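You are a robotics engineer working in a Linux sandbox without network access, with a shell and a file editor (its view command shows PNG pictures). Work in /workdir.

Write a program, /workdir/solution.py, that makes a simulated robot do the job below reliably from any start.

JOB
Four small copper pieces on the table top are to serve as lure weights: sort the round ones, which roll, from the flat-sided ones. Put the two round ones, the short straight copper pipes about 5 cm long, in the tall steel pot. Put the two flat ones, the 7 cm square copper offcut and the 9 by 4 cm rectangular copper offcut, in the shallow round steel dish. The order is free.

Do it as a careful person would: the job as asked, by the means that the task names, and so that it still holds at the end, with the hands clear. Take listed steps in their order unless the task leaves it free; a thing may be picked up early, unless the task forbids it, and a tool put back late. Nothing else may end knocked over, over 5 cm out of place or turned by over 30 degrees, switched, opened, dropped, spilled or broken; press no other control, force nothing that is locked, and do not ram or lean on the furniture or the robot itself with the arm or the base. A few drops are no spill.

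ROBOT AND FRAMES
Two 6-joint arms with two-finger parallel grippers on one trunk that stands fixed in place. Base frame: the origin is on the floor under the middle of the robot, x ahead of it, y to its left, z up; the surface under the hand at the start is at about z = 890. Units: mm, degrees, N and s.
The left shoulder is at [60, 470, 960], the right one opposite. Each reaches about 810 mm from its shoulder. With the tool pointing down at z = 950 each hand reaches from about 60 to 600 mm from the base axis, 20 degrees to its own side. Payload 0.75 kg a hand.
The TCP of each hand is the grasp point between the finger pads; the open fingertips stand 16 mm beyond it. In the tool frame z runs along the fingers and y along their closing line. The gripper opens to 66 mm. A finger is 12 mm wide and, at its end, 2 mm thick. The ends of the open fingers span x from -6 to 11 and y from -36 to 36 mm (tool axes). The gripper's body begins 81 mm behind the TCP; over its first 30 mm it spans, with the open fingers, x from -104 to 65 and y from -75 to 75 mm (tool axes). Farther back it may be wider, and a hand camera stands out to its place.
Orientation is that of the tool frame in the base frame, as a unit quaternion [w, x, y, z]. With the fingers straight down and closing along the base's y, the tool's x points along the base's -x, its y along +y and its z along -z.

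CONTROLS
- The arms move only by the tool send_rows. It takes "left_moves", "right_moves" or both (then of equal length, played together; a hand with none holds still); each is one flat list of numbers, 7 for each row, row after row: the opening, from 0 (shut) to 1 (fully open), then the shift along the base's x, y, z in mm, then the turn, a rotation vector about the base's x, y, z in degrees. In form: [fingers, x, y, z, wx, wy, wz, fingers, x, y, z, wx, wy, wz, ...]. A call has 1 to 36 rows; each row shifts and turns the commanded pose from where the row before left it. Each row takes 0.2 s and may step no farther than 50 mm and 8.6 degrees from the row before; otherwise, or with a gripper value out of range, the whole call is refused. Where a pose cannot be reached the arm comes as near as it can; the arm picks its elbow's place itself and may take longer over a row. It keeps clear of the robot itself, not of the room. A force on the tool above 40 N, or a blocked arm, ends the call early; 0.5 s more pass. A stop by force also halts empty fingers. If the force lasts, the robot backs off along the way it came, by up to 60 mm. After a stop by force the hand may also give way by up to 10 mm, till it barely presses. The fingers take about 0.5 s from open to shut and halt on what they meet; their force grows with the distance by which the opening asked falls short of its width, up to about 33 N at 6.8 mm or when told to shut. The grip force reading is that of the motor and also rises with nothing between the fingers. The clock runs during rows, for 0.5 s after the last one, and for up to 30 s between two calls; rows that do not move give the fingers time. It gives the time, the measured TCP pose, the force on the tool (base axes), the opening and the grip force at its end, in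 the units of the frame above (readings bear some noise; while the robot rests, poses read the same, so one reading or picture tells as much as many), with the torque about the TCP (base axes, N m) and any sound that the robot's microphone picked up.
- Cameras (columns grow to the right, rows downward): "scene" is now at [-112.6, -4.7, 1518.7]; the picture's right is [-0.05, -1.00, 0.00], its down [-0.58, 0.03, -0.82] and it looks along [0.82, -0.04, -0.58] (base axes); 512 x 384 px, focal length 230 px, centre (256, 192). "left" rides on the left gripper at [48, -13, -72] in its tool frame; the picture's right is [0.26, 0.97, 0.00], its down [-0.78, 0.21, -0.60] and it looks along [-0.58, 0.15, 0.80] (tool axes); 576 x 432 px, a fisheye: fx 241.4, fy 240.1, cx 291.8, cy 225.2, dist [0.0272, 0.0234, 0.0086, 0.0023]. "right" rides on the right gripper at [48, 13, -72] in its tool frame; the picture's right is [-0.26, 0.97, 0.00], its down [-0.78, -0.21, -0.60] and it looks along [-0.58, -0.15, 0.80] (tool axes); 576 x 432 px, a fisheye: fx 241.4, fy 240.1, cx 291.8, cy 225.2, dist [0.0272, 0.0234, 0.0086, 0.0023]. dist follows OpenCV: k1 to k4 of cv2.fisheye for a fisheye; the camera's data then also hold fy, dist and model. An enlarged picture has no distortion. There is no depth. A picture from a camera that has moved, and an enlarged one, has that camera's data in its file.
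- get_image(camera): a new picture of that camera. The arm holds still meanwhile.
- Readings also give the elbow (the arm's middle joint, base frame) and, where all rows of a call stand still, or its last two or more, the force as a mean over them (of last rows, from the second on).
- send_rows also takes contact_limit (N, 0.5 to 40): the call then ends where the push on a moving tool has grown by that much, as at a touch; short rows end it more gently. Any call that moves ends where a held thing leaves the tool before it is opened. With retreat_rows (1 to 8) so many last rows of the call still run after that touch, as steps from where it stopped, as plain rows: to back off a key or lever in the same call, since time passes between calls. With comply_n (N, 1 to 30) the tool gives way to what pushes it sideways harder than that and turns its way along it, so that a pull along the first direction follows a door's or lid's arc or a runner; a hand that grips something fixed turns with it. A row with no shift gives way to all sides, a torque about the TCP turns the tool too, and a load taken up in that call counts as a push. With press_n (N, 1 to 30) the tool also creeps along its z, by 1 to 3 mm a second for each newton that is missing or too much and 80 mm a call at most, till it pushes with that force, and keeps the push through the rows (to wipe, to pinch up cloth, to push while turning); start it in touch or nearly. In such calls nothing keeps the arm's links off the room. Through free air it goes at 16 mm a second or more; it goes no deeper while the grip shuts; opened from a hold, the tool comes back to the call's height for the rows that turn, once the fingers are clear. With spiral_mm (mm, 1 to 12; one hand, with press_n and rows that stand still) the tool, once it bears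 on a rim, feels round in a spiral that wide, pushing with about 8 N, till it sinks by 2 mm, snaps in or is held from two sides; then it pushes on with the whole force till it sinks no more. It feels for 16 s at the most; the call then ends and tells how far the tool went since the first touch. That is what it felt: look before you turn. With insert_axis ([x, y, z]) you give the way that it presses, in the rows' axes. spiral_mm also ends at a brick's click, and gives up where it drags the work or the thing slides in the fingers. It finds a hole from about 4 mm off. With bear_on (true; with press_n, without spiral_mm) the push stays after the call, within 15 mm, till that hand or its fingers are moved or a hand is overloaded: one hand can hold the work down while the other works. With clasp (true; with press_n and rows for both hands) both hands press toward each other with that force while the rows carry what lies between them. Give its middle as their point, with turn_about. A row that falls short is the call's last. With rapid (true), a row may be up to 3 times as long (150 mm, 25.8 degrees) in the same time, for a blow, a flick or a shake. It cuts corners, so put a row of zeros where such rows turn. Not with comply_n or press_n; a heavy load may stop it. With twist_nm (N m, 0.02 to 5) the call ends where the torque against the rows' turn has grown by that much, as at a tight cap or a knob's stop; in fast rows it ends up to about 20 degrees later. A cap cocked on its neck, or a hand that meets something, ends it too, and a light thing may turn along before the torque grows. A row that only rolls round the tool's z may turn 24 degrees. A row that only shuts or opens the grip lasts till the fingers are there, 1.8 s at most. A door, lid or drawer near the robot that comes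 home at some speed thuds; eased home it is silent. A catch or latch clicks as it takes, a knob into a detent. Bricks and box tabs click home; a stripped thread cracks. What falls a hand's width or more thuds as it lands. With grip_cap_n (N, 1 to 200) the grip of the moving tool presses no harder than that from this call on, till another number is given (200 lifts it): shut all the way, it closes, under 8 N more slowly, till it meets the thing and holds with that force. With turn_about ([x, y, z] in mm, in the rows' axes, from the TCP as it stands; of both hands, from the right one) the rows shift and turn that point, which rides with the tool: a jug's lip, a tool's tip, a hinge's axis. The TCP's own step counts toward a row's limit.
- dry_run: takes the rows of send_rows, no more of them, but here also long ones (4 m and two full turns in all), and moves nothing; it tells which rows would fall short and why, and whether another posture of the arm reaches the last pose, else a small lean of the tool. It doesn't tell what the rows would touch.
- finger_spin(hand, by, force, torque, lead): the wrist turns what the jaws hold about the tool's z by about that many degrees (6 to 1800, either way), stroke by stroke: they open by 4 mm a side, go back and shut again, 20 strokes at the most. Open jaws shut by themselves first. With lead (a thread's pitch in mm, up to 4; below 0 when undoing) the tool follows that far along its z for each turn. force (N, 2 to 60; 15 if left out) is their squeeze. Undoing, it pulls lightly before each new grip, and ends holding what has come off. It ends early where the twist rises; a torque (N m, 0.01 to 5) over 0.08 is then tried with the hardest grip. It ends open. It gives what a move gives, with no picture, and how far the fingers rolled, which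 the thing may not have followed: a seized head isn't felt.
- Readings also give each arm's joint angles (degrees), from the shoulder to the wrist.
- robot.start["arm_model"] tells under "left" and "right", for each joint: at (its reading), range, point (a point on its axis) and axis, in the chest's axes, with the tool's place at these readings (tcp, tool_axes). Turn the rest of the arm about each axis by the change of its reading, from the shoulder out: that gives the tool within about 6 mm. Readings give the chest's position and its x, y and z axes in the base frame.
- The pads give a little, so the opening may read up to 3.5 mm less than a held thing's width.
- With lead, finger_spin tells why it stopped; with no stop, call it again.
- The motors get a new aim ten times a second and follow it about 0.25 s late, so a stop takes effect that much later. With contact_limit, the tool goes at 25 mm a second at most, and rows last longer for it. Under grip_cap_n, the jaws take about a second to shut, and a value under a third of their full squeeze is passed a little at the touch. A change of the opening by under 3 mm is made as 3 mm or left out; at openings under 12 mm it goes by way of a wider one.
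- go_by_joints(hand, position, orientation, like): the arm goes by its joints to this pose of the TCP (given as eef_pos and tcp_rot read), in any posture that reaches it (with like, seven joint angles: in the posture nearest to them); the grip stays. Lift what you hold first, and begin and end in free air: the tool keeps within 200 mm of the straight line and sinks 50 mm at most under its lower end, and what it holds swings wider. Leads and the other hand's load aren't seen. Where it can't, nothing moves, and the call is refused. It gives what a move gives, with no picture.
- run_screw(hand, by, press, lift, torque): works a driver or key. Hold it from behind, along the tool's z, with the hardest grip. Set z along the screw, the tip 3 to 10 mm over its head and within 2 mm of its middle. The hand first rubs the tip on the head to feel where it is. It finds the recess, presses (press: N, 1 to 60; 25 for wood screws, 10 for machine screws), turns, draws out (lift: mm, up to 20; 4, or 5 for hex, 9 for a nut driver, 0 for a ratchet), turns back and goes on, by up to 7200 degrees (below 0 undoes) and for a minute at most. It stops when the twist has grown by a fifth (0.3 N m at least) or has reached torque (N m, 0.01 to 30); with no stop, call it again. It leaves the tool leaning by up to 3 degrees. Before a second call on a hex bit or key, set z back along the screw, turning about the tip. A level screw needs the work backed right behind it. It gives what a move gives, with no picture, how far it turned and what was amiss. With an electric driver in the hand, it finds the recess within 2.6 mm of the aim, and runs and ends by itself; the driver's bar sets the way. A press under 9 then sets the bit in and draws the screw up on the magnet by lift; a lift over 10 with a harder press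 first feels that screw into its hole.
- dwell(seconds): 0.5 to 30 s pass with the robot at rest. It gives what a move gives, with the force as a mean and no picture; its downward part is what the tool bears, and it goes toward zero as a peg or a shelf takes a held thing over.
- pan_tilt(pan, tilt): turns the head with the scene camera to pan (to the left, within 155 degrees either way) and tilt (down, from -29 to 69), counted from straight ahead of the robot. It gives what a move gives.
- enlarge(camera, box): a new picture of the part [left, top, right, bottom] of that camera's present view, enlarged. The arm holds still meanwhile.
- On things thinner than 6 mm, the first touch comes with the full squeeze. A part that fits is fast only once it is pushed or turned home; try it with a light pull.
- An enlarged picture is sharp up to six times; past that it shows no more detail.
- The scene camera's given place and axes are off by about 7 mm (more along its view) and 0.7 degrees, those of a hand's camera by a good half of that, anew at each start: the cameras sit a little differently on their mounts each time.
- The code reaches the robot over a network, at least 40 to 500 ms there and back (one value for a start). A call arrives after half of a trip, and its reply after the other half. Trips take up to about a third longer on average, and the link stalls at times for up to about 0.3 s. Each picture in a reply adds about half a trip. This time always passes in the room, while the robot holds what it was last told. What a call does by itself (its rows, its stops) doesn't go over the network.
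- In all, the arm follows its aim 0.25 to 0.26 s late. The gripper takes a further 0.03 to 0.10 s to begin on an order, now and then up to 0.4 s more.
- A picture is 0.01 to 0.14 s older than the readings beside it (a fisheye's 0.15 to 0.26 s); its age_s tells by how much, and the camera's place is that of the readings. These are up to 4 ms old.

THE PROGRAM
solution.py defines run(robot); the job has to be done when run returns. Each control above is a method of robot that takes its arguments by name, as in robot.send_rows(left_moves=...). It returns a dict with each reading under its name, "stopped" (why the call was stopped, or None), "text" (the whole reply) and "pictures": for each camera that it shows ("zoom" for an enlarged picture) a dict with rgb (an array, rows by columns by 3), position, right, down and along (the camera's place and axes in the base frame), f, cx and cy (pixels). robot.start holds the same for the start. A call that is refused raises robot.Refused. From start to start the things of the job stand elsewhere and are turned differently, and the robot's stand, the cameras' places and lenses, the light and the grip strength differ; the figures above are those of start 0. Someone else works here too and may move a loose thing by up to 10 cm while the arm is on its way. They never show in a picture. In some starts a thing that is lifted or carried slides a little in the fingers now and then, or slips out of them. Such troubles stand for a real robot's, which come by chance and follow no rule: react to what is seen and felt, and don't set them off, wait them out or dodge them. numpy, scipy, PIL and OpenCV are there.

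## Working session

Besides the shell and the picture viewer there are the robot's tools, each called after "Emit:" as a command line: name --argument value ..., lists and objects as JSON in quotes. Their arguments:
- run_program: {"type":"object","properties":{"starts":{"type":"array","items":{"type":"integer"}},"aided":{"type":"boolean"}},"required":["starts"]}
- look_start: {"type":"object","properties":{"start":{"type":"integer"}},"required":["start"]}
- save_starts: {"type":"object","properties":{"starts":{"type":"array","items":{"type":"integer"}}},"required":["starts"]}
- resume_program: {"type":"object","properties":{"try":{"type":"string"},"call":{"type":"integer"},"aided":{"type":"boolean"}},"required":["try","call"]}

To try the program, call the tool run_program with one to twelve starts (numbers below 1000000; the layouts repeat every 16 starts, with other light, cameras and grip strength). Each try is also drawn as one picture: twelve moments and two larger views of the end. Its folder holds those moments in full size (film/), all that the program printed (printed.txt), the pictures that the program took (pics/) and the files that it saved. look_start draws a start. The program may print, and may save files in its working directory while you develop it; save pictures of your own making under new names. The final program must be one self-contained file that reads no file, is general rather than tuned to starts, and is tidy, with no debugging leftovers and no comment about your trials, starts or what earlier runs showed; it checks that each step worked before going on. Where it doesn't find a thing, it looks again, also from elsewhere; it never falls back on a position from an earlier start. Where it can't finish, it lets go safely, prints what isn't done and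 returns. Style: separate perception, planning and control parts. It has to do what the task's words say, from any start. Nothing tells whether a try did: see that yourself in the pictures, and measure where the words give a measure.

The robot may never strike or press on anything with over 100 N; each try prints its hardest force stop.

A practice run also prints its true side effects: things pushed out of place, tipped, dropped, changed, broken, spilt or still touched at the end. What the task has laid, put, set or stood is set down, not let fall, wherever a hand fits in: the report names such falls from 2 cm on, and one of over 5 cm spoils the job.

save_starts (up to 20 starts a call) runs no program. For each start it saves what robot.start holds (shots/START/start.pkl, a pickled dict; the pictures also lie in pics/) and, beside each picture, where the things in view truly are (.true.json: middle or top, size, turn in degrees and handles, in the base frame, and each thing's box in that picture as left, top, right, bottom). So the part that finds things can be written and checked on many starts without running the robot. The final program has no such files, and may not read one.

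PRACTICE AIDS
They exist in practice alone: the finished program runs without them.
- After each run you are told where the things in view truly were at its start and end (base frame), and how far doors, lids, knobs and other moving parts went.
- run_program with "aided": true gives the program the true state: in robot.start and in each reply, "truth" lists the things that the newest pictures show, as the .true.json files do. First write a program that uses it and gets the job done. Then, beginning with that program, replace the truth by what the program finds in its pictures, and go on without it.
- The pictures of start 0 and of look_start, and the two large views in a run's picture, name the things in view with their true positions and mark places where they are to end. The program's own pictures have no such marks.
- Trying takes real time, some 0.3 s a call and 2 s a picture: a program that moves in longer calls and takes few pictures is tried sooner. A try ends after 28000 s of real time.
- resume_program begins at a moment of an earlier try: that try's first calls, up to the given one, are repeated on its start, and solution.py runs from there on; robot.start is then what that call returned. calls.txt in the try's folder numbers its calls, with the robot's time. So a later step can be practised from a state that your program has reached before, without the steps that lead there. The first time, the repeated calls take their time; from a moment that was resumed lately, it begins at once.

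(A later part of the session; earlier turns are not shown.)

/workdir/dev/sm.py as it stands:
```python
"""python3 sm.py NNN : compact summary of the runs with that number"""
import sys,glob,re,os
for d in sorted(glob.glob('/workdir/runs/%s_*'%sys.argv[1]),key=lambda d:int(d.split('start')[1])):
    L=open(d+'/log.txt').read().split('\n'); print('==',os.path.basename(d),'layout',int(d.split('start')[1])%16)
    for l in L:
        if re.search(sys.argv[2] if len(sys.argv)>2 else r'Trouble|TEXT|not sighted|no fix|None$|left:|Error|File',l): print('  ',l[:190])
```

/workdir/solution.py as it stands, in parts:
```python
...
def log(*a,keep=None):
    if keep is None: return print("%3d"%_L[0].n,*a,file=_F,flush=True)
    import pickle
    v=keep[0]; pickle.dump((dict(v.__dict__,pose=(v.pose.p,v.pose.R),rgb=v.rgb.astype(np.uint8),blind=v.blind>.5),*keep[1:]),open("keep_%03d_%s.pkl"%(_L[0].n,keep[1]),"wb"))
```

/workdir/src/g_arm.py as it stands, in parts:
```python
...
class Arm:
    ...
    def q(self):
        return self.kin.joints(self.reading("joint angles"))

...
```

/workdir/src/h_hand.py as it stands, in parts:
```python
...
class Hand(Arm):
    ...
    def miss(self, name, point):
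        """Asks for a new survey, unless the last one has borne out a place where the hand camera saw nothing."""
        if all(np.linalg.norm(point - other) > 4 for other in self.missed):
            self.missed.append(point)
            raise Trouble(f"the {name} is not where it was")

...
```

Emit:
run_program --starts '[64,66,77,76,72,73,74,75,78,79]'

```text
start 64: the program ran to its end; ended at 356 s after 169 calls; force stops 0; side effects: none; picture: runs/022_start64/film.png
truly, at the start (base frame, mm): short copper pipe middle [413.0, 125.0, 930.0], turned -162.0 degrees; steel quench pot middle [614.0, -32.0, 948.0], turned -146.0 degrees; short copper pipe middle [363.0, 8.0, 930.0], turned 77.0 degrees; copper offcut middle [363.0, 18.0, 922.0], turned 167.0 degrees; dish top [430.0, -176.0, 904.0], turned -90.0 degrees; copper offcut middle [404.0, 120.0, 922.0], turned -162.0 degrees; wooden mallet middle [410.0, -396.0, 920.0], turned -86.0 degrees; firebrick middle [390.0, 44.0, 906.0], turned -90.0 degrees; steel parts dish middle [430.0, -176.0, 911.0], turned -90.0 degrees
truly, at the end (base frame, mm): steel quench pot middle [614.0, -32.0, 948.0], turned -146.0 degrees; copper offcut middle [438.0, -172.0, 904.0], turned -170.0 degrees; dish top [430.0, -176.0, 904.0], turned -90.0 degrees; copper offcut middle [440.0, -174.0, 905.0], turned 104.0 degrees; wooden mallet middle [410.0, -396.0, 920.0], turned -86.0 degrees; steel parts dish middle [430.0, -176.0, 911.0], turned -90.0 degrees; first bend of the curved copper strip middle [603.0, 422.0, 890.0], turned to 0.0 degrees (shut 0.0, open 70.0); second bend of the curved copper strip middle [604.0, 377.0, 890.0], turned to 0.0 degrees (shut 0.0, open 70.0); third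 bend of the curved copper strip middle [608.0, 331.0, 890.0], turned to 0.0 degrees (shut 0.0, open 70.0); curved copper strip middle [614.0, 286.0, 890.0], turned -90.0 degrees; firebrick middle [390.0, 44.0, 906.0], turned -90.0 degrees; fourth bend of the curved copper strip middle [624.0, 242.0, 890.0], turned to 0.0 degrees (shut 0.0, open 70.0)
truly, parts that move: first bend of the curved copper strip turns from 0 (shut) to 70 (open) degrees: 0 at the start, 0 to 0 on the way, 0 at the end; second bend of the curved copper strip turns from 0 (shut) to 70 (open) degrees: 0 at the start, 0 to 0 on the way, 0 at the end; third bend of the curved copper strip turns from 0 (shut) to 70 (open) degrees: 0 at the start, 0 to 0 on the way, 0 at the end; fourth bend of the curved copper strip turns from 0 (shut) to 70 (open) degrees: 0 at the start, 0 to 0 on the way, 0 at the end; sixth bend of the curved copper strip turns from 0 (shut) to 70 (open) degrees: 0 at the start, 0 to 0 on the way, 0 at the end; fifth bend of the curved copper strip turns from 0 (shut) to 70 (open) degrees: 0 at the start, 0 to 0 on the way, 0 at the end; twelfth bend of the large copper sheet turns from 0 (shut) to 45 (open) degrees: -0 at the start, -0 to -0 on the way, -0 at the end
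Done: both pipes are in the pot and both offcuts in the dish.

start 66: the program ran to its end; ended at 275 s after 137 calls; force stops 0; side effects: none; picture: runs/022_start66/film.png
truly, at the start (base frame, mm): short copper pipe middle [340.0, 100.0, 930.0], turned -78.0 degrees; steel quench pot middle [539.0, 112.0, 948.0], turned -14.0 degrees; short copper pipe middle [341.0, 7.0, 930.0], turned -103.0 degrees; copper offcut middle [341.0, -3.0, 922.0], turned -13.0 degrees; dish top [398.0, -130.0, 904.0], turned -90.0 degrees; copper offcut middle [344.0, 91.0, 922.0], turned -78.0 degrees; wooden mallet middle [378.0, -350.0, 920.0], turned -86.0 degrees; firebrick middle [358.0, 90.0, 906.0], turned -90.0 degrees; red igniter button middle [703.0, -602.0, 1233.0], slid to -0.0 (shut 0.0, open 4.0); steel parts dish middle [398.0, -130.0, 911.0], turned -90.0 degrees; fourth bend of the curved copper strip middle [624.0, 242.0, 890.0], turned to 0.0 degrees (shut 0.0, open 70.0)
truly, at the end (base frame, mm): steel quench pot middle [539.0, 112.0, 948.0], turned -14.0 degrees; copper offcut middle [409.0, -126.0, 904.0], turned 11.0 degrees; dish top [398.0, -130.0, 904.0], turned -90.0 degrees; copper offcut middle [404.0, -114.0, 908.0], turned -29.0 degrees; wooden mallet middle [378.0, -350.0, 920.0], turned -86.0 degrees; steel parts dish middle [398.0, -130.0, 911.0], turned -90.0 degrees; first bend of the curved copper strip middle [603.0, 422.0, 890.0], turned to 0.0 degrees (shut 0.0, open 70.0); firebrick middle [358.0, 90.0, 906.0], turned -90.0 degrees; second bend of the curved copper strip middle [604.0, 377.0, 890.0], turned to 0.0 degrees (shut 0.0, open 70.0); third bend of the curved copper strip middle [608.0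, 331.0, 890.0], turned to 0.0 degrees (shut 0.0, open 70.0); curved copper strip middle [614.0, 286.0, 890.0], turned -90.0 degrees; fourth bend of the curved copper strip middle [624.0, 242.0, 890.0], turned to 0.0 degrees (shut 0.0, open 70.0)
truly, parts that move: red igniter button slides from 0 (shut) to 4 (open) mm: -0 at the start, -0 to -0 on the way, -0 at the end; fourth bend of the curved copper strip turns from 0 (shut) to 70 (open) degrees: 0 at the start, 0 to 0 on the way, 0 at the end; first bend of the curved copper strip turns from 0 (shut) to 70 (open) degrees: 0 at the start, 0 to 0 on the way, 0 at the end; second bend of the curved copper strip turns from 0 (shut) to 70 (open) degrees: 0 at the start, 0 to 0 on the way, 0 at the end; third bend of the curved copper strip turns from 0 (shut) to 70 (open) degrees: 0 at the start, 0 to 0 on the way, 0 at the end; fifth bend of the curved copper strip turns from 0 (shut) to 70 (open) degrees: 0 at the start, 0 to 0 on the way, 0 at the end; sixth bend of the curved copper strip turns from 0 (shut) to 70 (open) degrees: 0 at the start, 0 to 0 on the way, 0 at the end
Done: both pipes are in the pot and both offcuts in the dish.

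start 77: the program ran to its end; ended at 280 s after 138 calls; force stops 0; side effects: none; picture: runs/022_start77/film.png
truly, at the start (base frame, mm): short copper pipe middle [413.0, 87.0, 930.0], turned -41.0 degrees; steel quench pot middle [594.0, 13.0, 948.0], turned 179.0 degrees; short copper pipe middle [433.0, -17.0, 930.0], turned 119.0 degrees; copper offcut middle [426.0, -9.0, 922.0], turned -151.0 degrees; dish top [480.0, -145.0, 904.0], turned -90.0 degrees; copper offcut middle [422.0, 83.0, 922.0], turned -41.0 degrees; wooden mallet middle [460.0, -365.0, 920.0], turned -86.0 degrees
truly, at the end (base frame, mm): steel quench pot middle [594.0, 13.0, 948.0], turned 179.0 degrees; copper offcut middle [489.0, -143.0, 904.0], turned -159.0 degrees; dish top [480.0, -145.0, 904.0], turned -90.0 degrees; copper offcut middle [489.0, -140.0, 905.0], turned -9.0 degrees; wooden mallet middle [460.0, -365.0, 920.0], turned -86.0 degrees; steel parts dish middle [480.0, -145.0, 911.0], turned -90.0 degrees; firebrick middle [440.0, 75.0, 906.0], turned -90.0 degrees; first bend of the curved copper strip middle [653.0, 372.0, 890.0], turned to 0.0 degrees (shut 0.0, open 70.0); second bend of the curved copper strip middle [654.0, 327.0, 890.0], turned to 0.0 degrees (shut 0.0, open 70.0)
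truly, parts that move: first bend of the curved copper strip turns from 0 (shut) to 70 (open) degrees: 0 at the start, 0 to 0 on the way, 0 at the end; second bend of the curved copper strip turns from 0 (shut) to 70 (open) degrees: 0 at the start, 0 to 0 on the way, 0 at the end; third bend of the curved copper strip turns from 0 (shut) to 70 (open) degrees: 0 at the start, 0 to 0 on the way, 0 at the end; fifth bend of the curved copper strip turns from 0 (shut) to 70 (open) degrees: 0 at the start, 0 to 0 on the way, 0 at the end; sixth bend of the curved copper strip turns from 0 (shut) to 70 (open) degrees: 0 at the start, 0 to 0 on the way, 0 at the end; fourth bend of the curved copper strip turns from 0 (shut) to 70 (open) degrees: 0 at the start, 0 to 0 on the way, 0 at the end
Done: both pipes are in the pot and both offcuts in the dish.

start 76: the program ran to its end; ended at 442 s after 199 calls; force stops 0; side effects: none; picture: runs/022_start76/film.png
truly, at the start (base frame, mm): short copper pipe middle [323.0, 174.0, 930.0], turned -72.0 degrees; steel quench pot middle [587.0, -11.0, 948.0], turned 50.0 degrees; short copper pipe middle [331.0, 57.0, 930.0], turned 65.0 degrees; copper offcut middle [333.0, 67.0, 922.0], turned 155.0 degrees; dish top [380.0, -132.0, 904.0], turned -90.0 degrees; copper offcut middle [328.0, 165.0, 922.0], turned -72.0 degrees; wooden mallet middle [360.0, -352.0, 920.0], turned -86.0 degrees; firebrick middle [340.0, 88.0, 906.0], turned -90.0 degrees; propane torch middle [655.0, -557.0, 1071.0], turned -160.0 degrees; torch gas valve middle [679.0, -625.0, 1181.0], turned to 0.0 degrees (shut 0.0, open 180.0); fourth bend of the curved copper strip middle [574.0, 292.0, 890.0], turned to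 0.0 degrees (shut 0.0, open 70.0); fifth bend of the curved copper strip middle [586.0, 248.0, 890.0], turned to 0.0 degrees (shut 0.0, open 70.0); curved copper strip middle [564.0, 336.0, 890.0], turned -90.0 degrees; sixth bend of the curved copper strip middle [600.0, 205.0, 890.0], turned to 0.0 degrees (shut 0.0, open 70.0); steel parts dish middle [380.0, -132.0, 911.0], turned -90.0 degrees; third bend of the curved copper strip middle [558.0, 381.0, 890.0], turned to 0.0 degrees (shut 0.0, open 70.0)
truly, at the end (base frame, mm): steel quench pot middle [587.0, -11.0, 948.0], turned 50.0 degrees; copper offcut middle [388.0, -128.0, 904.0], turned -164.0 degrees; dish top [380.0, -132.0, 904.0], turned -90.0 degrees; copper offcut middle [385.0, -119.0, 905.0], turned -25.0 degrees; wooden mallet middle [360.0, -352.0, 920.0], turned -86.0 degrees; steel parts dish middle [380.0, -132.0, 911.0], turned -90.0 degrees; second bend of the curved copper strip middle [554.0, 427.0, 890.0], turned to 0.0 degrees (shut 0.0, open 70.0); third bend of the curved copper strip middle [558.0, 381.0, 890.0], turned to 0.0 degrees (shut 0.0, open 70.0); first bend of the curved copper strip middle [553.0, 472.0, 890.0], turned to 0.0 degrees (shut 0.0, open 70.0); curved copper strip middle [564.0, 336.0, 890.0], turned -90.0 degrees; fourth bend of the curved copper strip middle [574.0, 292.0, 890.0], turned to 0.0 degrees (shut 0.0, open 70.0); firebrick middle [340.0, 87.0, 906.0], turned -90.0 degrees; fifth bend of the curved copper strip middle [586.0, 248.0, 890.0], turned to 0.0 degrees (shut 0.0, open 70.0); propane torch middle [655.0, -557.0, 1071.0], turned -160.0 degrees; sixth bend of the curved copper strip middle [600.0, 205.0, 890.0], turned to 0.0 degrees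 (shut 0.0, open 70.0)
truly, parts that move: torch gas valve turns from 0 (shut) to 180 (open) degrees: 0 at the start, 0 to 0 on the way, 0 at the end; fourth bend of the curved copper strip turns from 0 (shut) to 70 (open) degrees: 0 at the start, 0 to 0 on the way, 0 at the end; fifth bend of the curved copper strip turns from 0 (shut) to 70 (open) degrees: 0 at the start, 0 to 0 on the way, 0 at the end; sixth bend of the curved copper strip turns from 0 (shut) to 70 (open) degrees: 0 at the start, 0 to 0 on the way, 0 at the end; third bend of the curved copper strip turns from 0 (shut) to 70 (open) degrees: 0 at the start, 0 to 0 on the way, 0 at the end; second bend of the curved copper strip turns from 0 (shut) to 70 (open) degrees: 0 at the start, 0 to 0 on the way, 0 at the end; first bend of the curved copper strip turns from 0 (shut) to 70 (open) degrees: 0 at the start, 0 to 0 on the way, 0 at the end; twelfth bend of the large copper sheet turns from 0 (shut) to 45 (open) degrees: -0 at the start, -0 to -0 on the way, -0 at the end
Trouble: the rectangular offcut is not where it was
Done: both pipes are in the pot and both offcuts in the dish.

start 72: the program ran to its end; ended at 403 s after 176 calls; force stops 0; side effects: none; picture: runs/022_start72/film.png
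truly, at the start (base frame, mm): short copper pipe middle [281.0, 71.0, 930.0], turned -120.0 degrees; steel quench pot middle [456.0, 68.0, 948.0], turned -10.0 degrees; short copper pipe middle [312.0, -47.0, 930.0], turned 145.0 degrees; copper offcut middle [302.0, -43.0, 922.0], turned -125.0 degrees; dish top [343.0, -180.0, 904.0], turned -90.0 degrees; copper offcut middle [278.0, 61.0, 922.0], turned -120.0 degrees; wooden mallet middle [323.0, -400.0, 920.0], turned -86.0 degrees; firebrick middle [303.0, 40.0, 906.0], turned -90.0 degrees; steel parts dish middle [343.0, -180.0, 911.0], turned -90.0 degrees; fourth bend of the curved copper strip middle [574.0, 192.0, 890.0], turned to 0.0 degrees (shut 0.0, open 70.0); curved copper strip middle [564.0, 236.0, 890.0], turned -90.0 degrees; propane torch middle [655.0, -657.0, 1071.0], turned -160.0 degrees; fifth bend of the curved copper strip middle [586.0, 148.0, 890.0], turned to 0.0 degrees (shut 0.0, open 70.0)
truly, at the end (base frame, mm): steel quench pot middle [456.0, 68.0, 948.0], turned -10.0 degrees; copper offcut middle [352.0, -180.0, 904.0], turned -145.0 degrees; dish top [343.0, -180.0, 904.0], turned -90.0 degrees; copper offcut middle [351.0, -165.0, 907.0], turned -34.0 degrees; wooden mallet middle [323.0, -400.0, 920.0], turned -86.0 degrees; steel parts dish middle [343.0, -180.0, 911.0], turned -90.0 degrees; first bend of the curved copper strip middle [553.0, 372.0, 890.0], turned to 0.0 degrees (shut 0.0, open 70.0); second bend of the curved copper strip middle [554.0, 327.0, 890.0], turned to 0.0 degrees (shut 0.0, open 70.0); third bend of the curved copper strip middle [558.0, 281.0, 890.0], turned to 0.0 degrees (shut 0.0, open 70.0); curved copper strip middle [564.0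, 236.0, 890.0], turned -90.0 degrees; fourth bend of the curved copper strip middle [574.0, 192.0, 890.0], turned to 0.0 degrees (shut 0.0, open 70.0); firebrick middle [303.0, 40.0, 906.0], turned -90.0 degrees
truly, parts that move: fourth bend of the curved copper strip turns from 0 (shut) to 70 (open) degrees: 0 at the start, 0 to 0 on the way, 0 at the end; fifth bend of the curved copper strip turns from 0 (shut) to 70 (open) degrees: 0 at the start, 0 to 0 on the way, 0 at the end; first bend of the curved copper strip turns from 0 (shut) to 70 (open) degrees: 0 at the start, 0 to 0 on the way, 0 at the end; second bend of the curved copper strip turns from 0 (shut) to 70 (open) degrees: 0 at the start, 0 to 0 on the way, 0 at the end; third bend of the curved copper strip turns from 0 (shut) to 70 (open) degrees: 0 at the start, 0 to 0 on the way, 0 at the end; sixth bend of the curved copper strip turns from 0 (shut) to 70 (open) degrees: 0 at the start, 0 to 0 on the way, 0 at the end
Done: both pipes are in the pot and both offcuts in the dish.

start 73: the program ran to its end; ended at 352 s after 157 calls; force stops 0; side effects: none; picture: runs/022_start73/film.png
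truly, at the start (base frame, mm): short copper pipe middle [324.0, 20.0, 930.0], turned 52.0 degrees; steel quench pot middle [556.0, -24.0, 948.0], turned -55.0 degrees; short copper pipe middle [320.0, -70.0, 930.0], turned 127.0 degrees; copper offcut middle [312.0, -63.0, 922.0], turned -143.0 degrees; dish top [380.0, -231.0, 904.0], turned -90.0 degrees; copper offcut middle [328.0, 29.0, 922.0], turned 52.0 degrees; firebrick middle [340.0, -11.0, 906.0], turned -90.0 degrees; steel parts dish middle [380.0, -231.0, 911.0], turned -90.0 degrees; first bend of the curved copper strip middle [553.0, 372.0, 890.0], turned to 0.0 degrees (shut 0.0, open 70.0); second bend of the curved copper strip middle [554.0, 327.0, 890.0], turned to 0.0 degrees (shut 0.0, open 70.0); third bend of the curved copper strip middle [558.0, 281.0, 890.0], turned to 0.0 degrees (shut 0.0, open 70.0)
truly, at the end (base frame, mm): steel quench pot middle [556.0, -24.0, 948.0], turned -55.0 degrees; copper offcut middle [392.0, -231.0, 904.0], turned -150.0 degrees; dish top [380.0, -231.0, 904.0], turned -90.0 degrees; copper offcut middle [392.0, -229.0, 905.0], turned 109.0 degrees; wooden mallet middle [360.0, -451.0, 920.0], turned -86.0 degrees; steel parts dish middle [380.0, -231.0, 911.0], turned -90.0 degrees; first bend of the curved copper strip middle [553.0, 372.0, 890.0], turned to 0.0 degrees (shut 0.0, open 70.0); second bend of the curved copper strip middle [554.0, 327.0, 890.0], turned to 0.0 degrees (shut 0.0, open 70.0); third bend of the curved copper strip middle [558.0, 281.0, 890.0], turned to 0.0 degrees (shut 0.0, open 70.0); curved copper strip middle [564.0, 236.0, 890.0], turned -90.0 degrees; fourth bend of the curved copper strip middle [574.0, 192.0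, 890.0], turned to 0.0 degrees (shut 0.0, open 70.0); fifth bend of the curved copper strip middle [586.0, 148.0, 890.0], turned to 0.0 degrees (shut 0.0, open 70.0)
truly, parts that move: first bend of the curved copper strip turns from 0 (shut) to 70 (open) degrees: 0 at the start, 0 to 0 on the way, 0 at the end; second bend of the curved copper strip turns from 0 (shut) to 70 (open) degrees: 0 at the start, 0 to 0 on the way, 0 at the end; third bend of the curved copper strip turns from 0 (shut) to 70 (open) degrees: 0 at the start, 0 to 0 on the way, 0 at the end; fourth bend of the curved copper strip turns from 0 (shut) to 70 (open) degrees: 0 at the start, 0 to 0 on the way, 0 at the end; fifth bend of the curved copper strip turns from 0 (shut) to 70 (open) degrees: 0 at the start, 0 to 0 on the way, 0 at the end; sixth bend of the curved copper strip turns from 0 (shut) to 70 (open) degrees: 0 at the start, 0 to 0 on the way, 0 at the end
Done: both pipes are in the pot and both offcuts in the dish.

start 74: the program ran to its end; ended at 321 s after 164 calls; force stops 0; side effects: none; picture: runs/022_start74/film.png
truly, at the start (base frame, mm): short copper pipe middle [377.0, 147.0, 930.0], turned -159.0 degrees; steel quench pot middle [678.0, 140.0, 948.0], turned -178.0 degrees; short copper pipe middle [388.0, 86.0, 930.0], turned -69.0 degrees; copper offcut middle [394.0, 77.0, 922.0], turned 21.0 degrees; dish top [430.0, -61.0, 904.0], turned -90.0 degrees; copper offcut middle [368.0, 142.0, 922.0], turned -159.0 degrees; wooden mallet middle [410.0, -281.0, 920.0], turned -86.0 degrees; firebrick middle [390.0, 159.0, 906.0], turned -90.0 degrees; steel parts dish middle [430.0, -61.0, 911.0], turned -90.0 degrees; propane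 torch middle [705.0, -507.0, 1071.0], turned -160.0 degrees; torch gas valve middle [729.0, -575.0, 1181.0], turned to 0.0 degrees (shut 0.0, open 180.0)
truly, at the end (base frame, mm): steel quench pot middle [678.0, 140.0, 948.0], turned -178.0 degrees; copper offcut middle [445.0, -58.0, 904.0], turned 8.0 degrees; dish top [430.0, -61.0, 904.0], turned -90.0 degrees; copper offcut middle [442.0, -63.0, 905.0], turned 121.0 degrees; wooden mallet middle [410.0, -281.0, 920.0], turned -86.0 degrees; firebrick middle [391.0, 157.0, 906.0], turned -90.0 degrees; third bend of the curved copper strip middle [608.0, 431.0, 890.0], turned to 0.0 degrees (shut 0.0, open 70.0); curved copper strip middle [614.0, 386.0, 890.0], turned -90.0 degrees; second bend of the curved copper strip middle [604.0, 477.0, 890.0], turned to 0.0 degrees (shut 0.0, open 70.0); fourth bend of the curved copper strip middle [624.0, 342.0, 890.0], turned to 0.0 degrees (shut 0.0, open 70.0); first bend of the curved copper strip middle [603.0, 522.0, 890.0], turned to 0.0 degrees (shut 0.0, open 70.0); red igniter button middle [703.0, -502.0, 1233.0], slid to -0.0 (shut 0.0, open 4.0); fifth bend of the curved copper strip middle [636.0, 298.0, 890.0], turned to 0.0 degrees (shut 0.0, open 70.0); sixth bend of the curved copper strip middle [650.0, 255.0, 890.0], turned to 0.0 degrees (shut 0.0, open 70.0); propane torch middle [705.0, -507.0, 1071.0], turned -160.0 degrees; steel parts dish middle [430.0, -61.0, 911.0], turned -90.0 degrees
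truly, parts that move: torch gas valve turns from 0 (shut) to 180 (open) degrees: 0 at the start, 0 to 0 on the way, 0 at the end; third bend of the curved copper strip turns from 0 (shut) to 70 (open) degrees: 0 at the start, 0 to 0 on the way, 0 at the end; second bend of the curved copper strip turns from 0 (shut) to 70 (open) degrees: 0 at the start, 0 to 0 on the way, 0 at the end; fourth bend of the curved copper strip turns from 0 (shut) to 70 (open) degrees: 0 at the start, 0 to 0 on the way, 0 at the end; first bend of the curved copper strip turns from 0 (shut) to 70 (open) degrees: 0 at the start, 0 to 0 on the way, 0 at the end; fifth bend of the curved copper strip turns from 0 (shut) to 70 (open) degrees: 0 at the start, 0 to 0 on the way, 0 at the end; sixth bend of the curved copper strip turns from 0 (shut) to 70 (open) degrees: 0 at the start, 0 to 0 on the way, 0 at the end; twelfth bend of the large copper sheet turns from 0 (shut) to 45 (open) degrees: -0 at the start, -0 to -0 on the way, -0 at the end
Done: both pipes are in the pot and both offcuts in the dish.

start 75: the program ran to its end; ended at 269 s after 140 calls; force stops 0; side effects: none; picture: runs/022_start75/film.png
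truly, at the start (base frame, mm): short copper pipe middle [378.0, 112.0, 930.0], turned 135.0 degrees; steel quench pot middle [630.0, 130.0, 948.0], turned 92.0 degrees; short copper pipe middle [360.0, 58.0, 930.0], turned -90.0 degrees; copper offcut middle [362.0, 48.0, 922.0], turned 0.0 degrees; dish top [430.0, -102.0, 904.0], turned -90.0 degrees; copper offcut middle [369.0, 118.0, 922.0], turned 135.0 degrees; wooden mallet middle [410.0, -322.0, 920.0], turned -86.0 degrees; firebrick middle [390.0, 118.0, 906.0], turned -90.0 degrees; steel parts dish middle [430.0, -102.0, 911.0], turned -90.0 degrees; propane torch middle [705.0, -507.0, 1071.0], turned -160.0 degrees; torch gas valve middle [729.0, -575.0, 1181.0], turned to 0.0 degrees (shut 0.0, open 180.0)
truly, at the end (base frame, mm): steel quench pot middle [630.0, 130.0, 948.0], turned 92.0 degrees; copper offcut middle [444.0, -98.0, 904.0], turned 21.0 degrees; dish top [430.0, -102.0, 904.0], turned -90.0 degrees; copper offcut middle [440.0, -105.0, 905.0], turned 110.0 degrees; wooden mallet middle [410.0, -322.0, 920.0], turned -86.0 degrees; firebrick middle [390.0, 118.0, 906.0], turned -90.0 degrees; steel parts dish middle [430.0, -102.0, 911.0], turned -90.0 degrees; third bend of the curved copper strip middle [608.0, 431.0, 890.0], turned to 0.0 degrees (shut 0.0, open 70.0); second bend of the curved copper strip middle [604.0, 477.0, 890.0], turned to 0.0 degrees (shut 0.0, open 70.0); curved copper strip middle [614.0, 386.0, 890.0], turned -90.0 degrees; first bend of the curved copper strip middle [603.0, 522.0, 890.0], turned to 0.0 degrees (shut 0.0, open 70.0); fourth bend of the curved copper strip middle [624.0, 342.0, 890.0], turned to 0.0 degrees (shut 0.0, open 70.0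); fifth bend of the curved copper strip middle [636.0, 298.0, 890.0], turned to 0.0 degrees (shut 0.0, open 70.0); propane torch middle [705.0, -507.0, 1071.0], turned -160.0 degrees
truly, parts that move: torch gas valve turns from 0 (shut) to 180 (open) degrees: 0 at the start, 0 to 0 on the way, 0 at the end; third bend of the curved copper strip turns from 0 (shut) to 70 (open) degrees: 0 at the start, 0 to 0 on the way, 0 at the end; second bend of the curved copper strip turns from 0 (shut) to 70 (open) degrees: 0 at the start, 0 to 0 on the way, 0 at the end; first bend of the curved copper strip turns from 0 (shut) to 70 (open) degrees: 0 at the start, 0 to 0 on the way, 0 at the end; fourth bend of the curved copper strip turns from 0 (shut) to 70 (open) degrees: 0 at the start, 0 to 0 on the way, 0 at the end; fifth bend of the curved copper strip turns from 0 (shut) to 70 (open) degrees: 0 at the start, 0 to 0 on the way, 0 at the end; sixth bend of the curved copper strip turns from 0 (shut) to 70 (open) degrees: 0 at the start, 0 to 0 on the way, 0 at the end; twelfth bend of the large copper sheet turns from 0 (shut) to 45 (open) degrees: -0 at the start, -0 to -0 on the way, -0 at the end
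Done: both pipes are in the pot and both offcuts in the dish.

start 78: the program ran to its end; ended at 313 s after 161 calls; force stops 0; side effects: none; picture: runs/022_start78/film.png
truly, at the start (base frame, mm): short copper pipe middle [351.0, 92.0, 930.0], turned -9.0 degrees; steel quench pot middle [623.0, -25.0, 948.0], turned 73.0 degrees; short copper pipe middle [362.0, -8.0, 930.0], turned -65.0 degrees; copper offcut middle [368.0, -16.0, 922.0], turned 25.0 degrees; dish top [430.0, -148.0, 904.0], turned -90.0 degrees; copper offcut middle [361.0, 93.0, 922.0], turned -9.0 degrees; wooden mallet middle [410.0, -368.0, 920.0], turned -86.0 degrees; first bend of the curved copper strip middle [603.0, 372.0, 890.0], turned to 0.0 degrees (shut 0.0, open 70.0); second bend of the curved copper strip middle [604.0, 327.0, 890.0], turned to 0.0 degrees (shut 0.0, open 70.0); steel parts dish middle [430.0, -148.0, 911.0], turned -90.0 degrees; third bend of the curved copper strip middle [608.0, 281.0, 890.0], turned to 0.0 degrees (shut 0.0, open 70.0)
truly, at the end (base frame, mm): steel quench pot middle [623.0, -25.0, 948.0], turned 73.0 degrees; copper offcut middle [443.0, -142.0, 904.0], turned 44.0 degrees; dish top [430.0, -148.0, 904.0], turned -90.0 degrees; copper offcut middle [442.0, -145.0, 905.0], turned 4.0 degrees; wooden mallet middle [410.0, -368.0, 920.0], turned -86.0 degrees; steel parts dish middle [430.0, -148.0, 911.0], turned -90.0 degrees; first bend of the curved copper strip middle [603.0, 372.0, 890.0], turned to 0.0 degrees (shut 0.0, open 70.0); second bend of the curved copper strip middle [604.0, 327.0, 890.0], turned to 0.0 degrees (shut 0.0, open 70.0); firebrick middle [390.0, 72.0, 906.0], turned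 -90.0 degrees; third bend of the curved copper strip middle [608.0, 281.0, 890.0], turned to 0.0 degrees (shut 0.0, open 70.0); curved copper strip middle [614.0, 236.0, 890.0], turned -90.0 degrees
truly, parts that move: first bend of the curved copper strip turns from 0 (shut) to 70 (open) degrees: 0 at the start, 0 to 0 on the way, 0 at the end; second bend of the curved copper strip turns from 0 (shut) to 70 (open) degrees: 0 at the start, 0 to 0 on the way, 0 at the end; third bend of the curved copper strip turns from 0 (shut) to 70 (open) degrees: 0 at the start, 0 to 0 on the way, 0 at the end; fifth bend of the curved copper strip turns from 0 (shut) to 70 (open) degrees: 0 at the start, 0 to 0 on the way, 0 at the end; sixth bend of the curved copper strip turns from 0 (shut) to 70 (open) degrees: 0 at the start, 0 to 0 on the way, 0 at the end; fourth bend of the curved copper strip turns from 0 (shut) to 70 (open) degrees: 0 at the start, 0 to 0 on the way, 0 at the end
Trouble: the hand does not get to its place
Done: both pipes are in the pot and both offcuts in the dish.

start 79: the program ran to its end; ended at 362 s after 168 calls; force stops 0; side effects: none; picture: runs/022_start79/film.png
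truly, at the start (base frame, mm): short copper pipe middle [258.0, 118.0, 930.0], turned -29.0 degrees; steel quench pot middle [465.0, 123.0, 948.0], turned -99.0 degrees; short copper pipe middle [261.0, -40.0, 930.0], turned 85.0 degrees; copper offcut middle [260.0, -30.0, 922.0], turned 175.0 degrees; dish top [308.0, -180.0, 904.0], turned -90.0 degrees; copper offcut middle [268.0, 115.0, 922.0], turned -29.0 degrees; firebrick middle [268.0, 40.0, 906.0], turned -90.0 degrees; steel parts dish middle [308.0, -180.0, 911.0], turned -90.0 degrees; curved copper strip middle [564.0, 235.0, 890.0], turned -90.0 degrees; wooden mallet middle [288.0, -400.0, 920.0], turned -86.0 degrees
truly, at the end (base frame, mm): steel quench pot middle [465.0, 123.0, 948.0], turned -99.0 degrees; copper offcut middle [317.0, -175.0, 905.0], turned -159.0 degrees; dish top [309.0, -180.0, 904.0], turned -89.0 degrees; copper offcut middle [316.0, -171.0, 904.0], turned -3.0 degrees; wooden mallet middle [288.0, -400.0, 920.0], turned -86.0 degrees; steel parts dish middle [309.0, -180.0, 911.0], turned -89.0 degrees; first bend of the curved copper strip middle [553.0, 372.0, 890.0], turned to 0.0 degrees (shut 0.0, open 70.0); second bend of the curved copper strip middle [554.0, 327.0, 890.0], turned to 0.0 degrees (shut 0.0, open 70.0); third bend of the curved copper strip middle [558.0, 281.0, 890.0], turned to 0.0 degrees (shut 0.0, open 70.0); curved copper strip middle [564.0, 235.0, 890.0], turned -90.0 degrees; firebrick middle [268.0, 40.0, 906.0], turned -90.0 degrees; red igniter button middle [653.0, -652.0, 1233.0], slid to -0.0 (shut 0.0, open 4.0)
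truly, parts that move: first bend of the curved copper strip turns from 0 (shut) to 70 (open) degrees: 0 at the start, 0 to 0 on the way, 0 at the end; second bend of the curved copper strip turns from 0 (shut) to 70 (open) degrees: 0 at the start, 0 to 0 on the way, 0 at the end; third bend of the curved copper strip turns from 0 (shut) to 70 (open) degrees: 0 at the start, 0 to 0 on the way, 0 at the end; sixth bend of the curved copper strip turns from 0 (shut) to 70 (open) degrees: 0 at the start, 0 to 0 on the way, 0 at the end; fourth bend of the curved copper strip turns from 0 (shut) to 70 (open) degrees: 0 at the start, 0 to 0 on the way, 0 at the end; eleventh bend of the large copper sheet turns from 0 (shut) to 45 (open) degrees: -0 at the start, -0 to -0 on the way, -0 at the end; fifth bend of the curved copper strip turns from 0 (shut) to 70 (open) degrees: 0 at the start, 0 to 0 on the way, 0 at the end; red igniter button slides from 0 (shut) to 4 (open) mm: -0 at the start, -0 to -0 on the way, -0 at the end
Trouble: the rectangular offcut is not where it was
Done: both pipes are in the pot and both offcuts in the dish.
```

```bash
cd /workdir; cp -r src dev/src_022; python3 dev/sm.py 022; python3 dev/sh.py 022; for s in 76 79; do grep -B8 -A10 "not where it was" runs/022_start$s/log.txt | grep -v settle | cut -c1-150; echo; done; grep -B14 "does not get" runs/022_start78/log.txt | cut -c1-170
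```

```text
== 022_start64 layout 0
    25 TEXT None | ['heard: thud']
    52 TEXT None | ['heard: thud']
    88   not sighted 0.02
   158   not sighted 0.01
== 022_start66 layout 2
    84   not sighted 0.04
   126   not sighted -0.05
== 022_start72 layout 8
   104   not sighted 0.05
   163   not sighted -0.03
== 022_start73 layout 9
    84   not sighted -0.01
   146   not sighted 0.04
== 022_start74 layout 10
    25 TEXT None | ['heard: thud']
    34   no fix
    58   no fix
    88   not sighted 0.14
   153   not sighted -0.08
== 022_start75 layout 11
    90   not sighted 0.03
   129   not sighted -0.07
== 022_start76 layout 12
    29 TEXT None | ['heard: thud']
    52 TEXT None | ['heard: thud']
    84 Trouble: the rectangular offcut is not where it was
    91   no fix
   118   not sighted 0.06
   188   not sighted -0.01
== 022_start77 layout 13
    15   no fix
    27 TEXT None | ['heard: thud']
    85   not sighted 0.06
   125   not sighted 0.04
== 022_start78 layout 14
    90   not sighted 0.03
   112 Trouble: the hand does not get to its place
   150   not sighted -0.08
== 022_start79 layout 15
    64 Trouble: the rectangular offcut is not where it was
   102   not sighted 0.08
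   132   no fix
   157   not sighted 0.09
art64 115 l squa want [ 22. -15.] -31.0 got [ 11. -19.] -44 brick [0. 0. 0.] land z -5.6 F 6
art74 99 l squa want [ -1. -26.] -46.0 got [ -4. -26.] -40 brick [ 1. -2. -0.] land z -0.1 F 19
art76 144 l squa want [  0. -14.] 26.0 got [8. 0.] 45 brick [0. 0. 0.] land z -6.8 F 6
30 pushes; err mm, err deg, drag, len, turn: median [ 2.8  1.   0.1 27.3  8. ] mean [ 3.4  2.4  0.2 30.1 15.6] 90% [ 6.   5.2  0.4 48.2 32.4]
 78   fix [ 13.5 -12.   -2.6] [-3.7 -2.7  2.2]
 79   at right [351.   61.6 975.4] q [ 55.  36.  56.  25.  66. -43.] F [-16.8, -21.6, -7.1]
 80   fix [ 0.3 -1.2 -2.5] [-0.6  0.4  0.1]
 81   at right [335.3  70.9 975.3] q [ 70.  42.  43. -16.  77.  46.] F [-8.1, -25.7, -7.7]
 82   fix [-0.4  0.2 -0.9] [ 0.  -0.3  0. ]
 83   at right [271.3  74.8 994.3] q [ 88.  45.  51. -60.  84.   6.] F [1.3, -7.8, 1.8]
 84   fix [-0.7  0.5 -0.7] [ 0.  -0.3 -0.1]
 84   sight 1.47 [ 38.4 -50.2   0. ] -0.0
 84 Trouble: the rectangular offcut is not where it was
 85   at right [ 296.1 -397.9 1130.6] q [ 18. -20.  95.   3. 104.  23.] F [10.7, 5.5, 6.9]
 89 survey brick [350.2  78.6 922. ] -90.2 pot [ 596.9  -22.2 1005. ] dish [ 389.8 -142.5  932. ] 0
 89   find rectangular offcut False 1.48 [351.   18.3 923. ] 157 922.0
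 89   find square offcut False 1.47 [335.3 147.8 923. ] -73 922.0
 89   series 1 cost 76
 89 SHIFT 4 right rectangular offcut [351.   18.3 923. ] -> [309.2  34.5 923. ] 161
 90   at right [398.9   2.8 960.1] q [ 54.  38.  50.   7.  77. -11.] F [-17.0, -22.3, -6.2]
 91   no fix
 91   sight 1.37 [ 0.4 -1.9  0. ] -0.0
 92   at right [400.4   3.1 977.1] q [ 54.  38.  48.   6.  78. -11.] F [7.9, 10.3, -1.9]

 58   fix [-5.   8.  -0.5] [-0.7 -0.1 -0.7]
 59   at right [264.6  30.6 975.3] q [ 58.  21.  79.  26.  60. -54.] F [10.4, 18.2, 3.1]
 60   fix [-1.2  0.9 -0.2] [-0.3  0.   0.4]
 61   at right [243.6  35.4 974.6] q [72. 32. 58. -7. 84. 37.] F [-3.1, -13.4, -2.6]
 62   fix [ 0.5  0.1 -0.2] [ 0.1 -0.1  0. ]
 63   at right [305.2 -26.5 981.1] q [ 59.  32.  56.   3.  93. -26.] F [-6.6, -9.8, -8.1]
 64   fix [-0.2  0.  -1.1] [-0.1  0.1  0. ]
 64   sight 1.17 [18.4 24.4  0. ] 2.0
 64 Trouble: the rectangular offcut is not where it was
 65   at right [ 299.7 -398.1 1118.6] q [ 15. -18.  95.  -1. 103.  14.] F [10.6, 3.9, 8.2]
 69 survey brick [261.8  48.4 922. ] -90.1 pot [ 456.2  130.5 1005. ] dish [ 301.6 -171.6  932. ] 0
 69   find square offcut False 1.47 [265.5 114.6 923. ] -28 922.0
 69   find rectangular offcut False 1.45 [274.8   3.1 923. ] 177 922.0
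 69   series 1 cost 78
 69 SHIFT 5 left square offcut [265.5 114.6 923. ] -> [218.9 141.8 923. ] -32
 70   at left [299.5  93.7 965.8] q [-56.  21.  76.  -4.  85.  63.] F [-5.8, 8.9, -0.1]
 71   fix [-0.1 -0.3  0.1] [ 0.1  0.  -0. ]
 71   sight 1.15 [0.3 0.  0. ] 0.0

 98   at right [ 297.2 -400.1 1122. ] q [ 16. -20.  96.  -1. 106.  21.] F [11.6, 3.8, 6.5]
103 survey brick [396.8  76.8 922. ] -89.6 pot [ 629.6  -19.4 1005. ] dish [ 438.  -143.3  932. ] 3162
103   find square offcut False 1.48 [374.1  90.9 923. ] -9 922.0
103   series 1 cost 72
103 SHIFT 3 left square offcut [374.1  90.9 923. ] -> [353.7  98.  923. ] -29
104   at left [410.8  65.2 962. ] q [ -49.   40.   45.   -0.   97. -125.] F [-16.7, 21.0, -7.8]
105   fix [ 1.2  1.6 -0.8] [-0.1  0.2  0.1]
105   sight 1.14 [ 0.8 -0.4  0. ] 0.0
106   at left [407.   66.8 975.6] q [ -50.   38.   46.   -0.   96. -126.] F [15.8, -16.8, 4.1]
108     settle [-1.7 -0.9 -2.5] dq [-24.  24.   4.   8.   4.  -0.] fr [ 15. 120.  44.  25.  30.  25.]
109     settle [-0.1 -0.5 -2.1] dq [ -4.   4.  34.  -2. -46.  20.] fr [ 15. 120.  44.  25.  30.  25.]
110     settle [ 1.2 -0.7  2. ] dq [  6.  -6. -26.  -2.  -6.  10.] fr [ 15. 120.  44.  25.  30.  25.]
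111     settle [-1.4  2.4 -1.8] dq [  6.  -6.  44.  -2.  24. -10.] fr [ 15. 120.  44.  25.  30.  25.]
112   reach miss 7.0 [ 2.3 -2.5  6.2] F [-1.2, 0.2, -4.5]
112 Trouble: the hand does not get to its place
```

View /workdir/runs/022_start79/film.png

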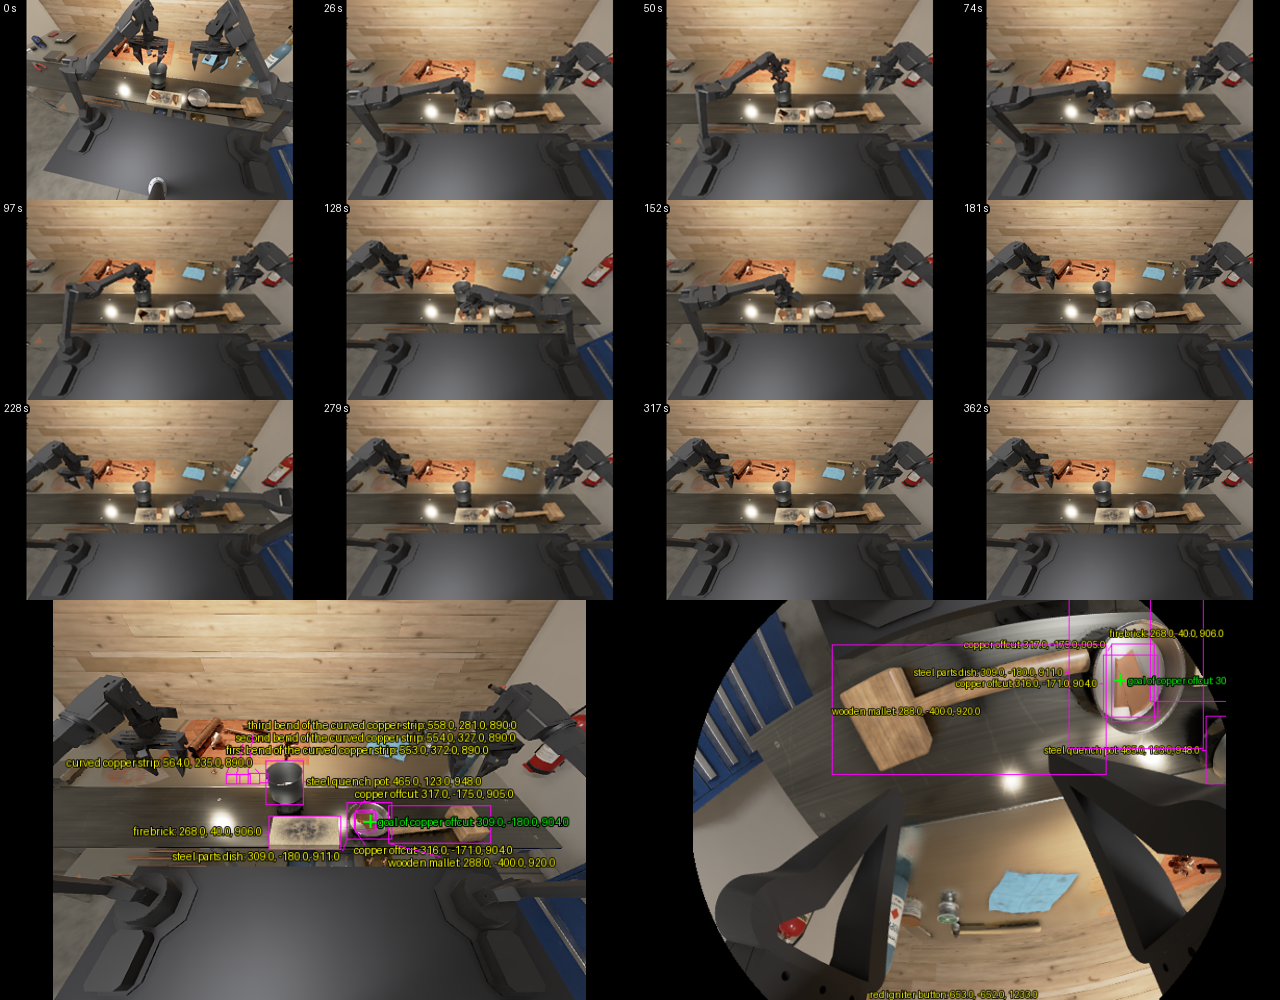

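```bash
cd /workdir; cat > dev/st.py <<'E'
import sys,glob,re,numpy as np
np.set_printoptions(precision=0,suppress=True,linewidth=200)
num=lambda s:np.array([float(v) for v in re.findall(r'-?\d+\.?\d*',s)])
pairs=[]; lens=[]; miss=[]
for pat in sys.argv[1:]:
  for d in sorted(glob.glob('/workdir/runs/%s*'%pat)):
    L=open(d+'/log.txt').read().split('\n'); seq=[]
    for l in L:
        if 'settle' in l: v=num(l); seq.append(v)
        else:
            if 'reach miss' in l: miss.append(num(l)[1]); lens.append(len(seq))
            for a,b in zip(seq,seq[1:]): pairs.append((a,b))
            if len(seq)>=4: print(d[-5:],int(seq[0][0]),' '.join(str(s[4:7]) for s in seq),l[3:45])
            seq=[]
print('tries',np.bincount(lens),'miss',np.percentile(miss,[50,90,97,100])*10)
for j in range(6):
    a=np.array([(p[4+j],q[4+j]) for p,q in pairs]); m=np.abs(a[:,0])>9; r=a[m,1]*np.sign(a[m,0])
    print(j,m.sum(),'asked',np.abs(a[m,0]).mean().round(),'left (neg=overshoot) pct',np.percentile(r,[5,25,50,75,95]),'unasked moved',np.percentile(np.abs(a[~m,1]-a[~m,0]),[50,75,95]))
E
python3 dev/st.py 022
```

```text
art66 102 [ 24. -26.  68.] [ 4. 14.  8.] [  4.  14. -42.] [  4.   4. -42.]    reach miss 2.8 [ 0.9 -2.6  0.2] F [15.6
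art72 63 [  6. -16.  49.] [ 16.   4. -31.] [16. 14. 49.] [-14.   4. -81.]    reach miss 1.4 [ 0.9 -0.4 -1. ] F [12.6
art72 135 [ 3. -9. 32.] [  3.   1. -18.] [ 3.  1. 62.] [  3.   1. -58.]    reach miss 3.1 [-0.3  1.7 -2.6] F [2.8,
art72 156 [  5.   3. -20.] [-5. 13. 50.] [ -5.  13. -80.] [ -5.   3. -30.]    reach miss 2.9 [-0.1 -0.9 -2.7] F [1.0,
art73 99 [  0. -33.  89.] [-10. -13.  -1.] [  0.   7. -31.] [10. 17.  9.]    reach miss 1.7 [ 1.3 -1.1  0.2] F [0.5,
art73 118 [13. -8. 94.] [ 13.   2. -26.] [-7. 12. 34.] [ -7.  12. -76.]    reach miss 2.5 [ 0.1  0.2 -2.5] F [13.3
art73 139 [ 8. 23.  3.] [-12.  13.  13.] [-12.   3. -47.] [-2. -7. 33.]    reach miss 1.6 [ 0.3 -0.7  1.5] F [1.7,
art74 60 [-11. -22.  56.] [-11.  18. -54.] [ 9.  8. 26.] [ -1.   8. -34.]    reach miss 2.1 [-0.4  0.9 -1.9] F [19.1
art74 103 [ 17. -20.  37.] [ 7. -0. 17.] [-13.  10.  -3.] [-13. -10. -13.]    reach miss 1.0 [-0.6  0.6 -0.6] F [-3.7
art74 121 [ -4. -11.   9.] [ -4.  19. -31.] [-4. -1. -1.] [ 6. -1.  9.]    reach miss 3.5 [ 3.  -1.6  0.6] F [5.4,
art74 140 [-23. -30.  87.] [-23. -20.  57.] [ 17.  10. -43.] [ 17.  10. -13.]    reach miss 1.0 [ 0.8  0.6 -0. ] F [-0.5
art74 146 [-16.  15.  18.] [   4.   25. -142.] [ 4. 15. 38.] [ 4.  5. 38.]    reach miss 1.7 [-0.6  1.2  1. ] F [-1.1
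art75 57 [ -1. -55. 102.] [-1. -5. 12.] [ -1.  15. -18.] [-11.  15.   2.]    reach miss 0.7 [ 0.4 -0.2 -0.5] F [6.2,
art75 83 [  4.  43. -33.] [-16. -47.  57.] [ -6.  43. -63.] [ -6. -27.   7.]    reach miss 4.6 [-1.7 -1.4 -4.1] F [0.7,
art76 63 [ 17. -30.  25.] [  7. -30.  45.] [-3. 30. -5.] [ -3. -10. -55.]    reach miss 1.0 [ 0.6 -0.6  0.4] F [-1.2
art76 178 [-19. -59. 154.] [-19.  31. -36.] [  1.  21. -36.] [  1.   1. -26.]    reach miss 1.2 [-0.9  0.8  0.5] F [-0.3
art77 118 [  4.  24. -22.] [ 4. 14. 38.] [  4.   4. -82.] [-6.  4. 28.]    reach miss 2.5 [0.7 0.5 2.4] F [-0.7, -
art78 65 [-11. -34.  10.] [29.  6. 20.] [29.  6. 20.] [-11.   6.  30.]    reach miss 2.3 [-2.3  0.3 -0.4] F [-13.
art78 108 [-24.  24.   4.] [-4.  4. 34.] [  6.  -6. -26.] [ 6. -6. 44.]    reach miss 7.0 [ 2.3 -2.5  6.2] F [-1.2
art79 73 [  1. -37.   6.] [-19.  13.  36.] [-19.  13. -24.] [ 1. -7. 36.]    reach miss 1.7 [0.1 0.8 1.5] F [-1.1, 0
art79 91 [  8. -66. 134.] [  8. -26.  54.] [  8.   4. -36.] [ 8. 24. 34.]    reach miss 3.5 [0.3 2.1 2.8] F [0.7, -5
tries [19 24 18  9 21] miss [12. 23. 35. 70.]
0 39 asked 17.0 left (neg=overshoot) pct [-20.  -8.   4.  13.  21.] unasked moved [10. 10. 20.]
1 71 asked 32.0 left (neg=overshoot) pct [-30.  -8.   1.  12.  32.] unasked moved [10. 10. 35.]
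2 89 asked 56.0 left (neg=overshoot) pct [-81. -38. -18.  13.  50.] unasked moved [30. 40. 58.]
3 72 asked 29.0 left (neg=overshoot) pct [-48. -28. -12.   2.  20.] unasked moved [10. 20. 40.]
4 76 asked 42.0 left (neg=overshoot) pct [-53. -37. -16.   1.  20.] unasked moved [20. 40. 68.]
5 68 asked 34.0 left (neg=overshoot) pct [-67. -24. -11.   5.  25.] unasked moved [10. 20. 47.]
```

```bash
cd /workdir; cat >> dev/st.py <<'E'
T=[(a,b,c) for (a,b),(b2,c) in zip(pairs,pairs[1:]) if b is b2]
for j in range(6):
    for rev in (0,1):
        r=[(c[4+j]*np.sign(b[4+j]),b[10+j]) for a,b,c in T if abs(b[4+j])>9 and abs(a[4+j])>9 and (np.sign(a[4+j])!=np.sign(b[4+j]))==rev]
        if r: r=np.array(r); print(j,'rev' if rev else 'same',len(r),'left',np.percentile(r[:,0],[10,25,50,75,90]),'fr',r[:,1].mean().round())
E
python3 dev/st.py 022 | tail -12
```

```text
0 same 8 left [-15. -12.  -8.  -1.  -0.] fr 15.0
0 rev 2 left [18. 20. 23. 26. 28.] fr 15.0
1 same 13 left [-9. -7.  1.  4.  5.] fr 122.0
1 rev 10 left [-31. -23.   4.  12.  15.] fr 119.0
2 same 11 left [-43. -27.  -3.  18.  26.] fr 45.0
2 rev 27 left [-78. -54. -34. -20.  20.] fr 45.0
3 same 8 left [-35. -28. -16. -11.  -6.] fr 25.0
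3 rev 21 left [-27. -19.  -7.   5.  12.] fr 25.0
4 same 4 left [-29. -13.  -2.   4.  11.] fr 30.0
4 rev 22 left [-48. -31. -20.  -8.  17.] fr 30.0
5 same 7 left [-32. -21. -11.  -4.   6.] fr 25.0
5 rev 13 left [-40. -19. -14.  10.  23.] fr 25.0
```

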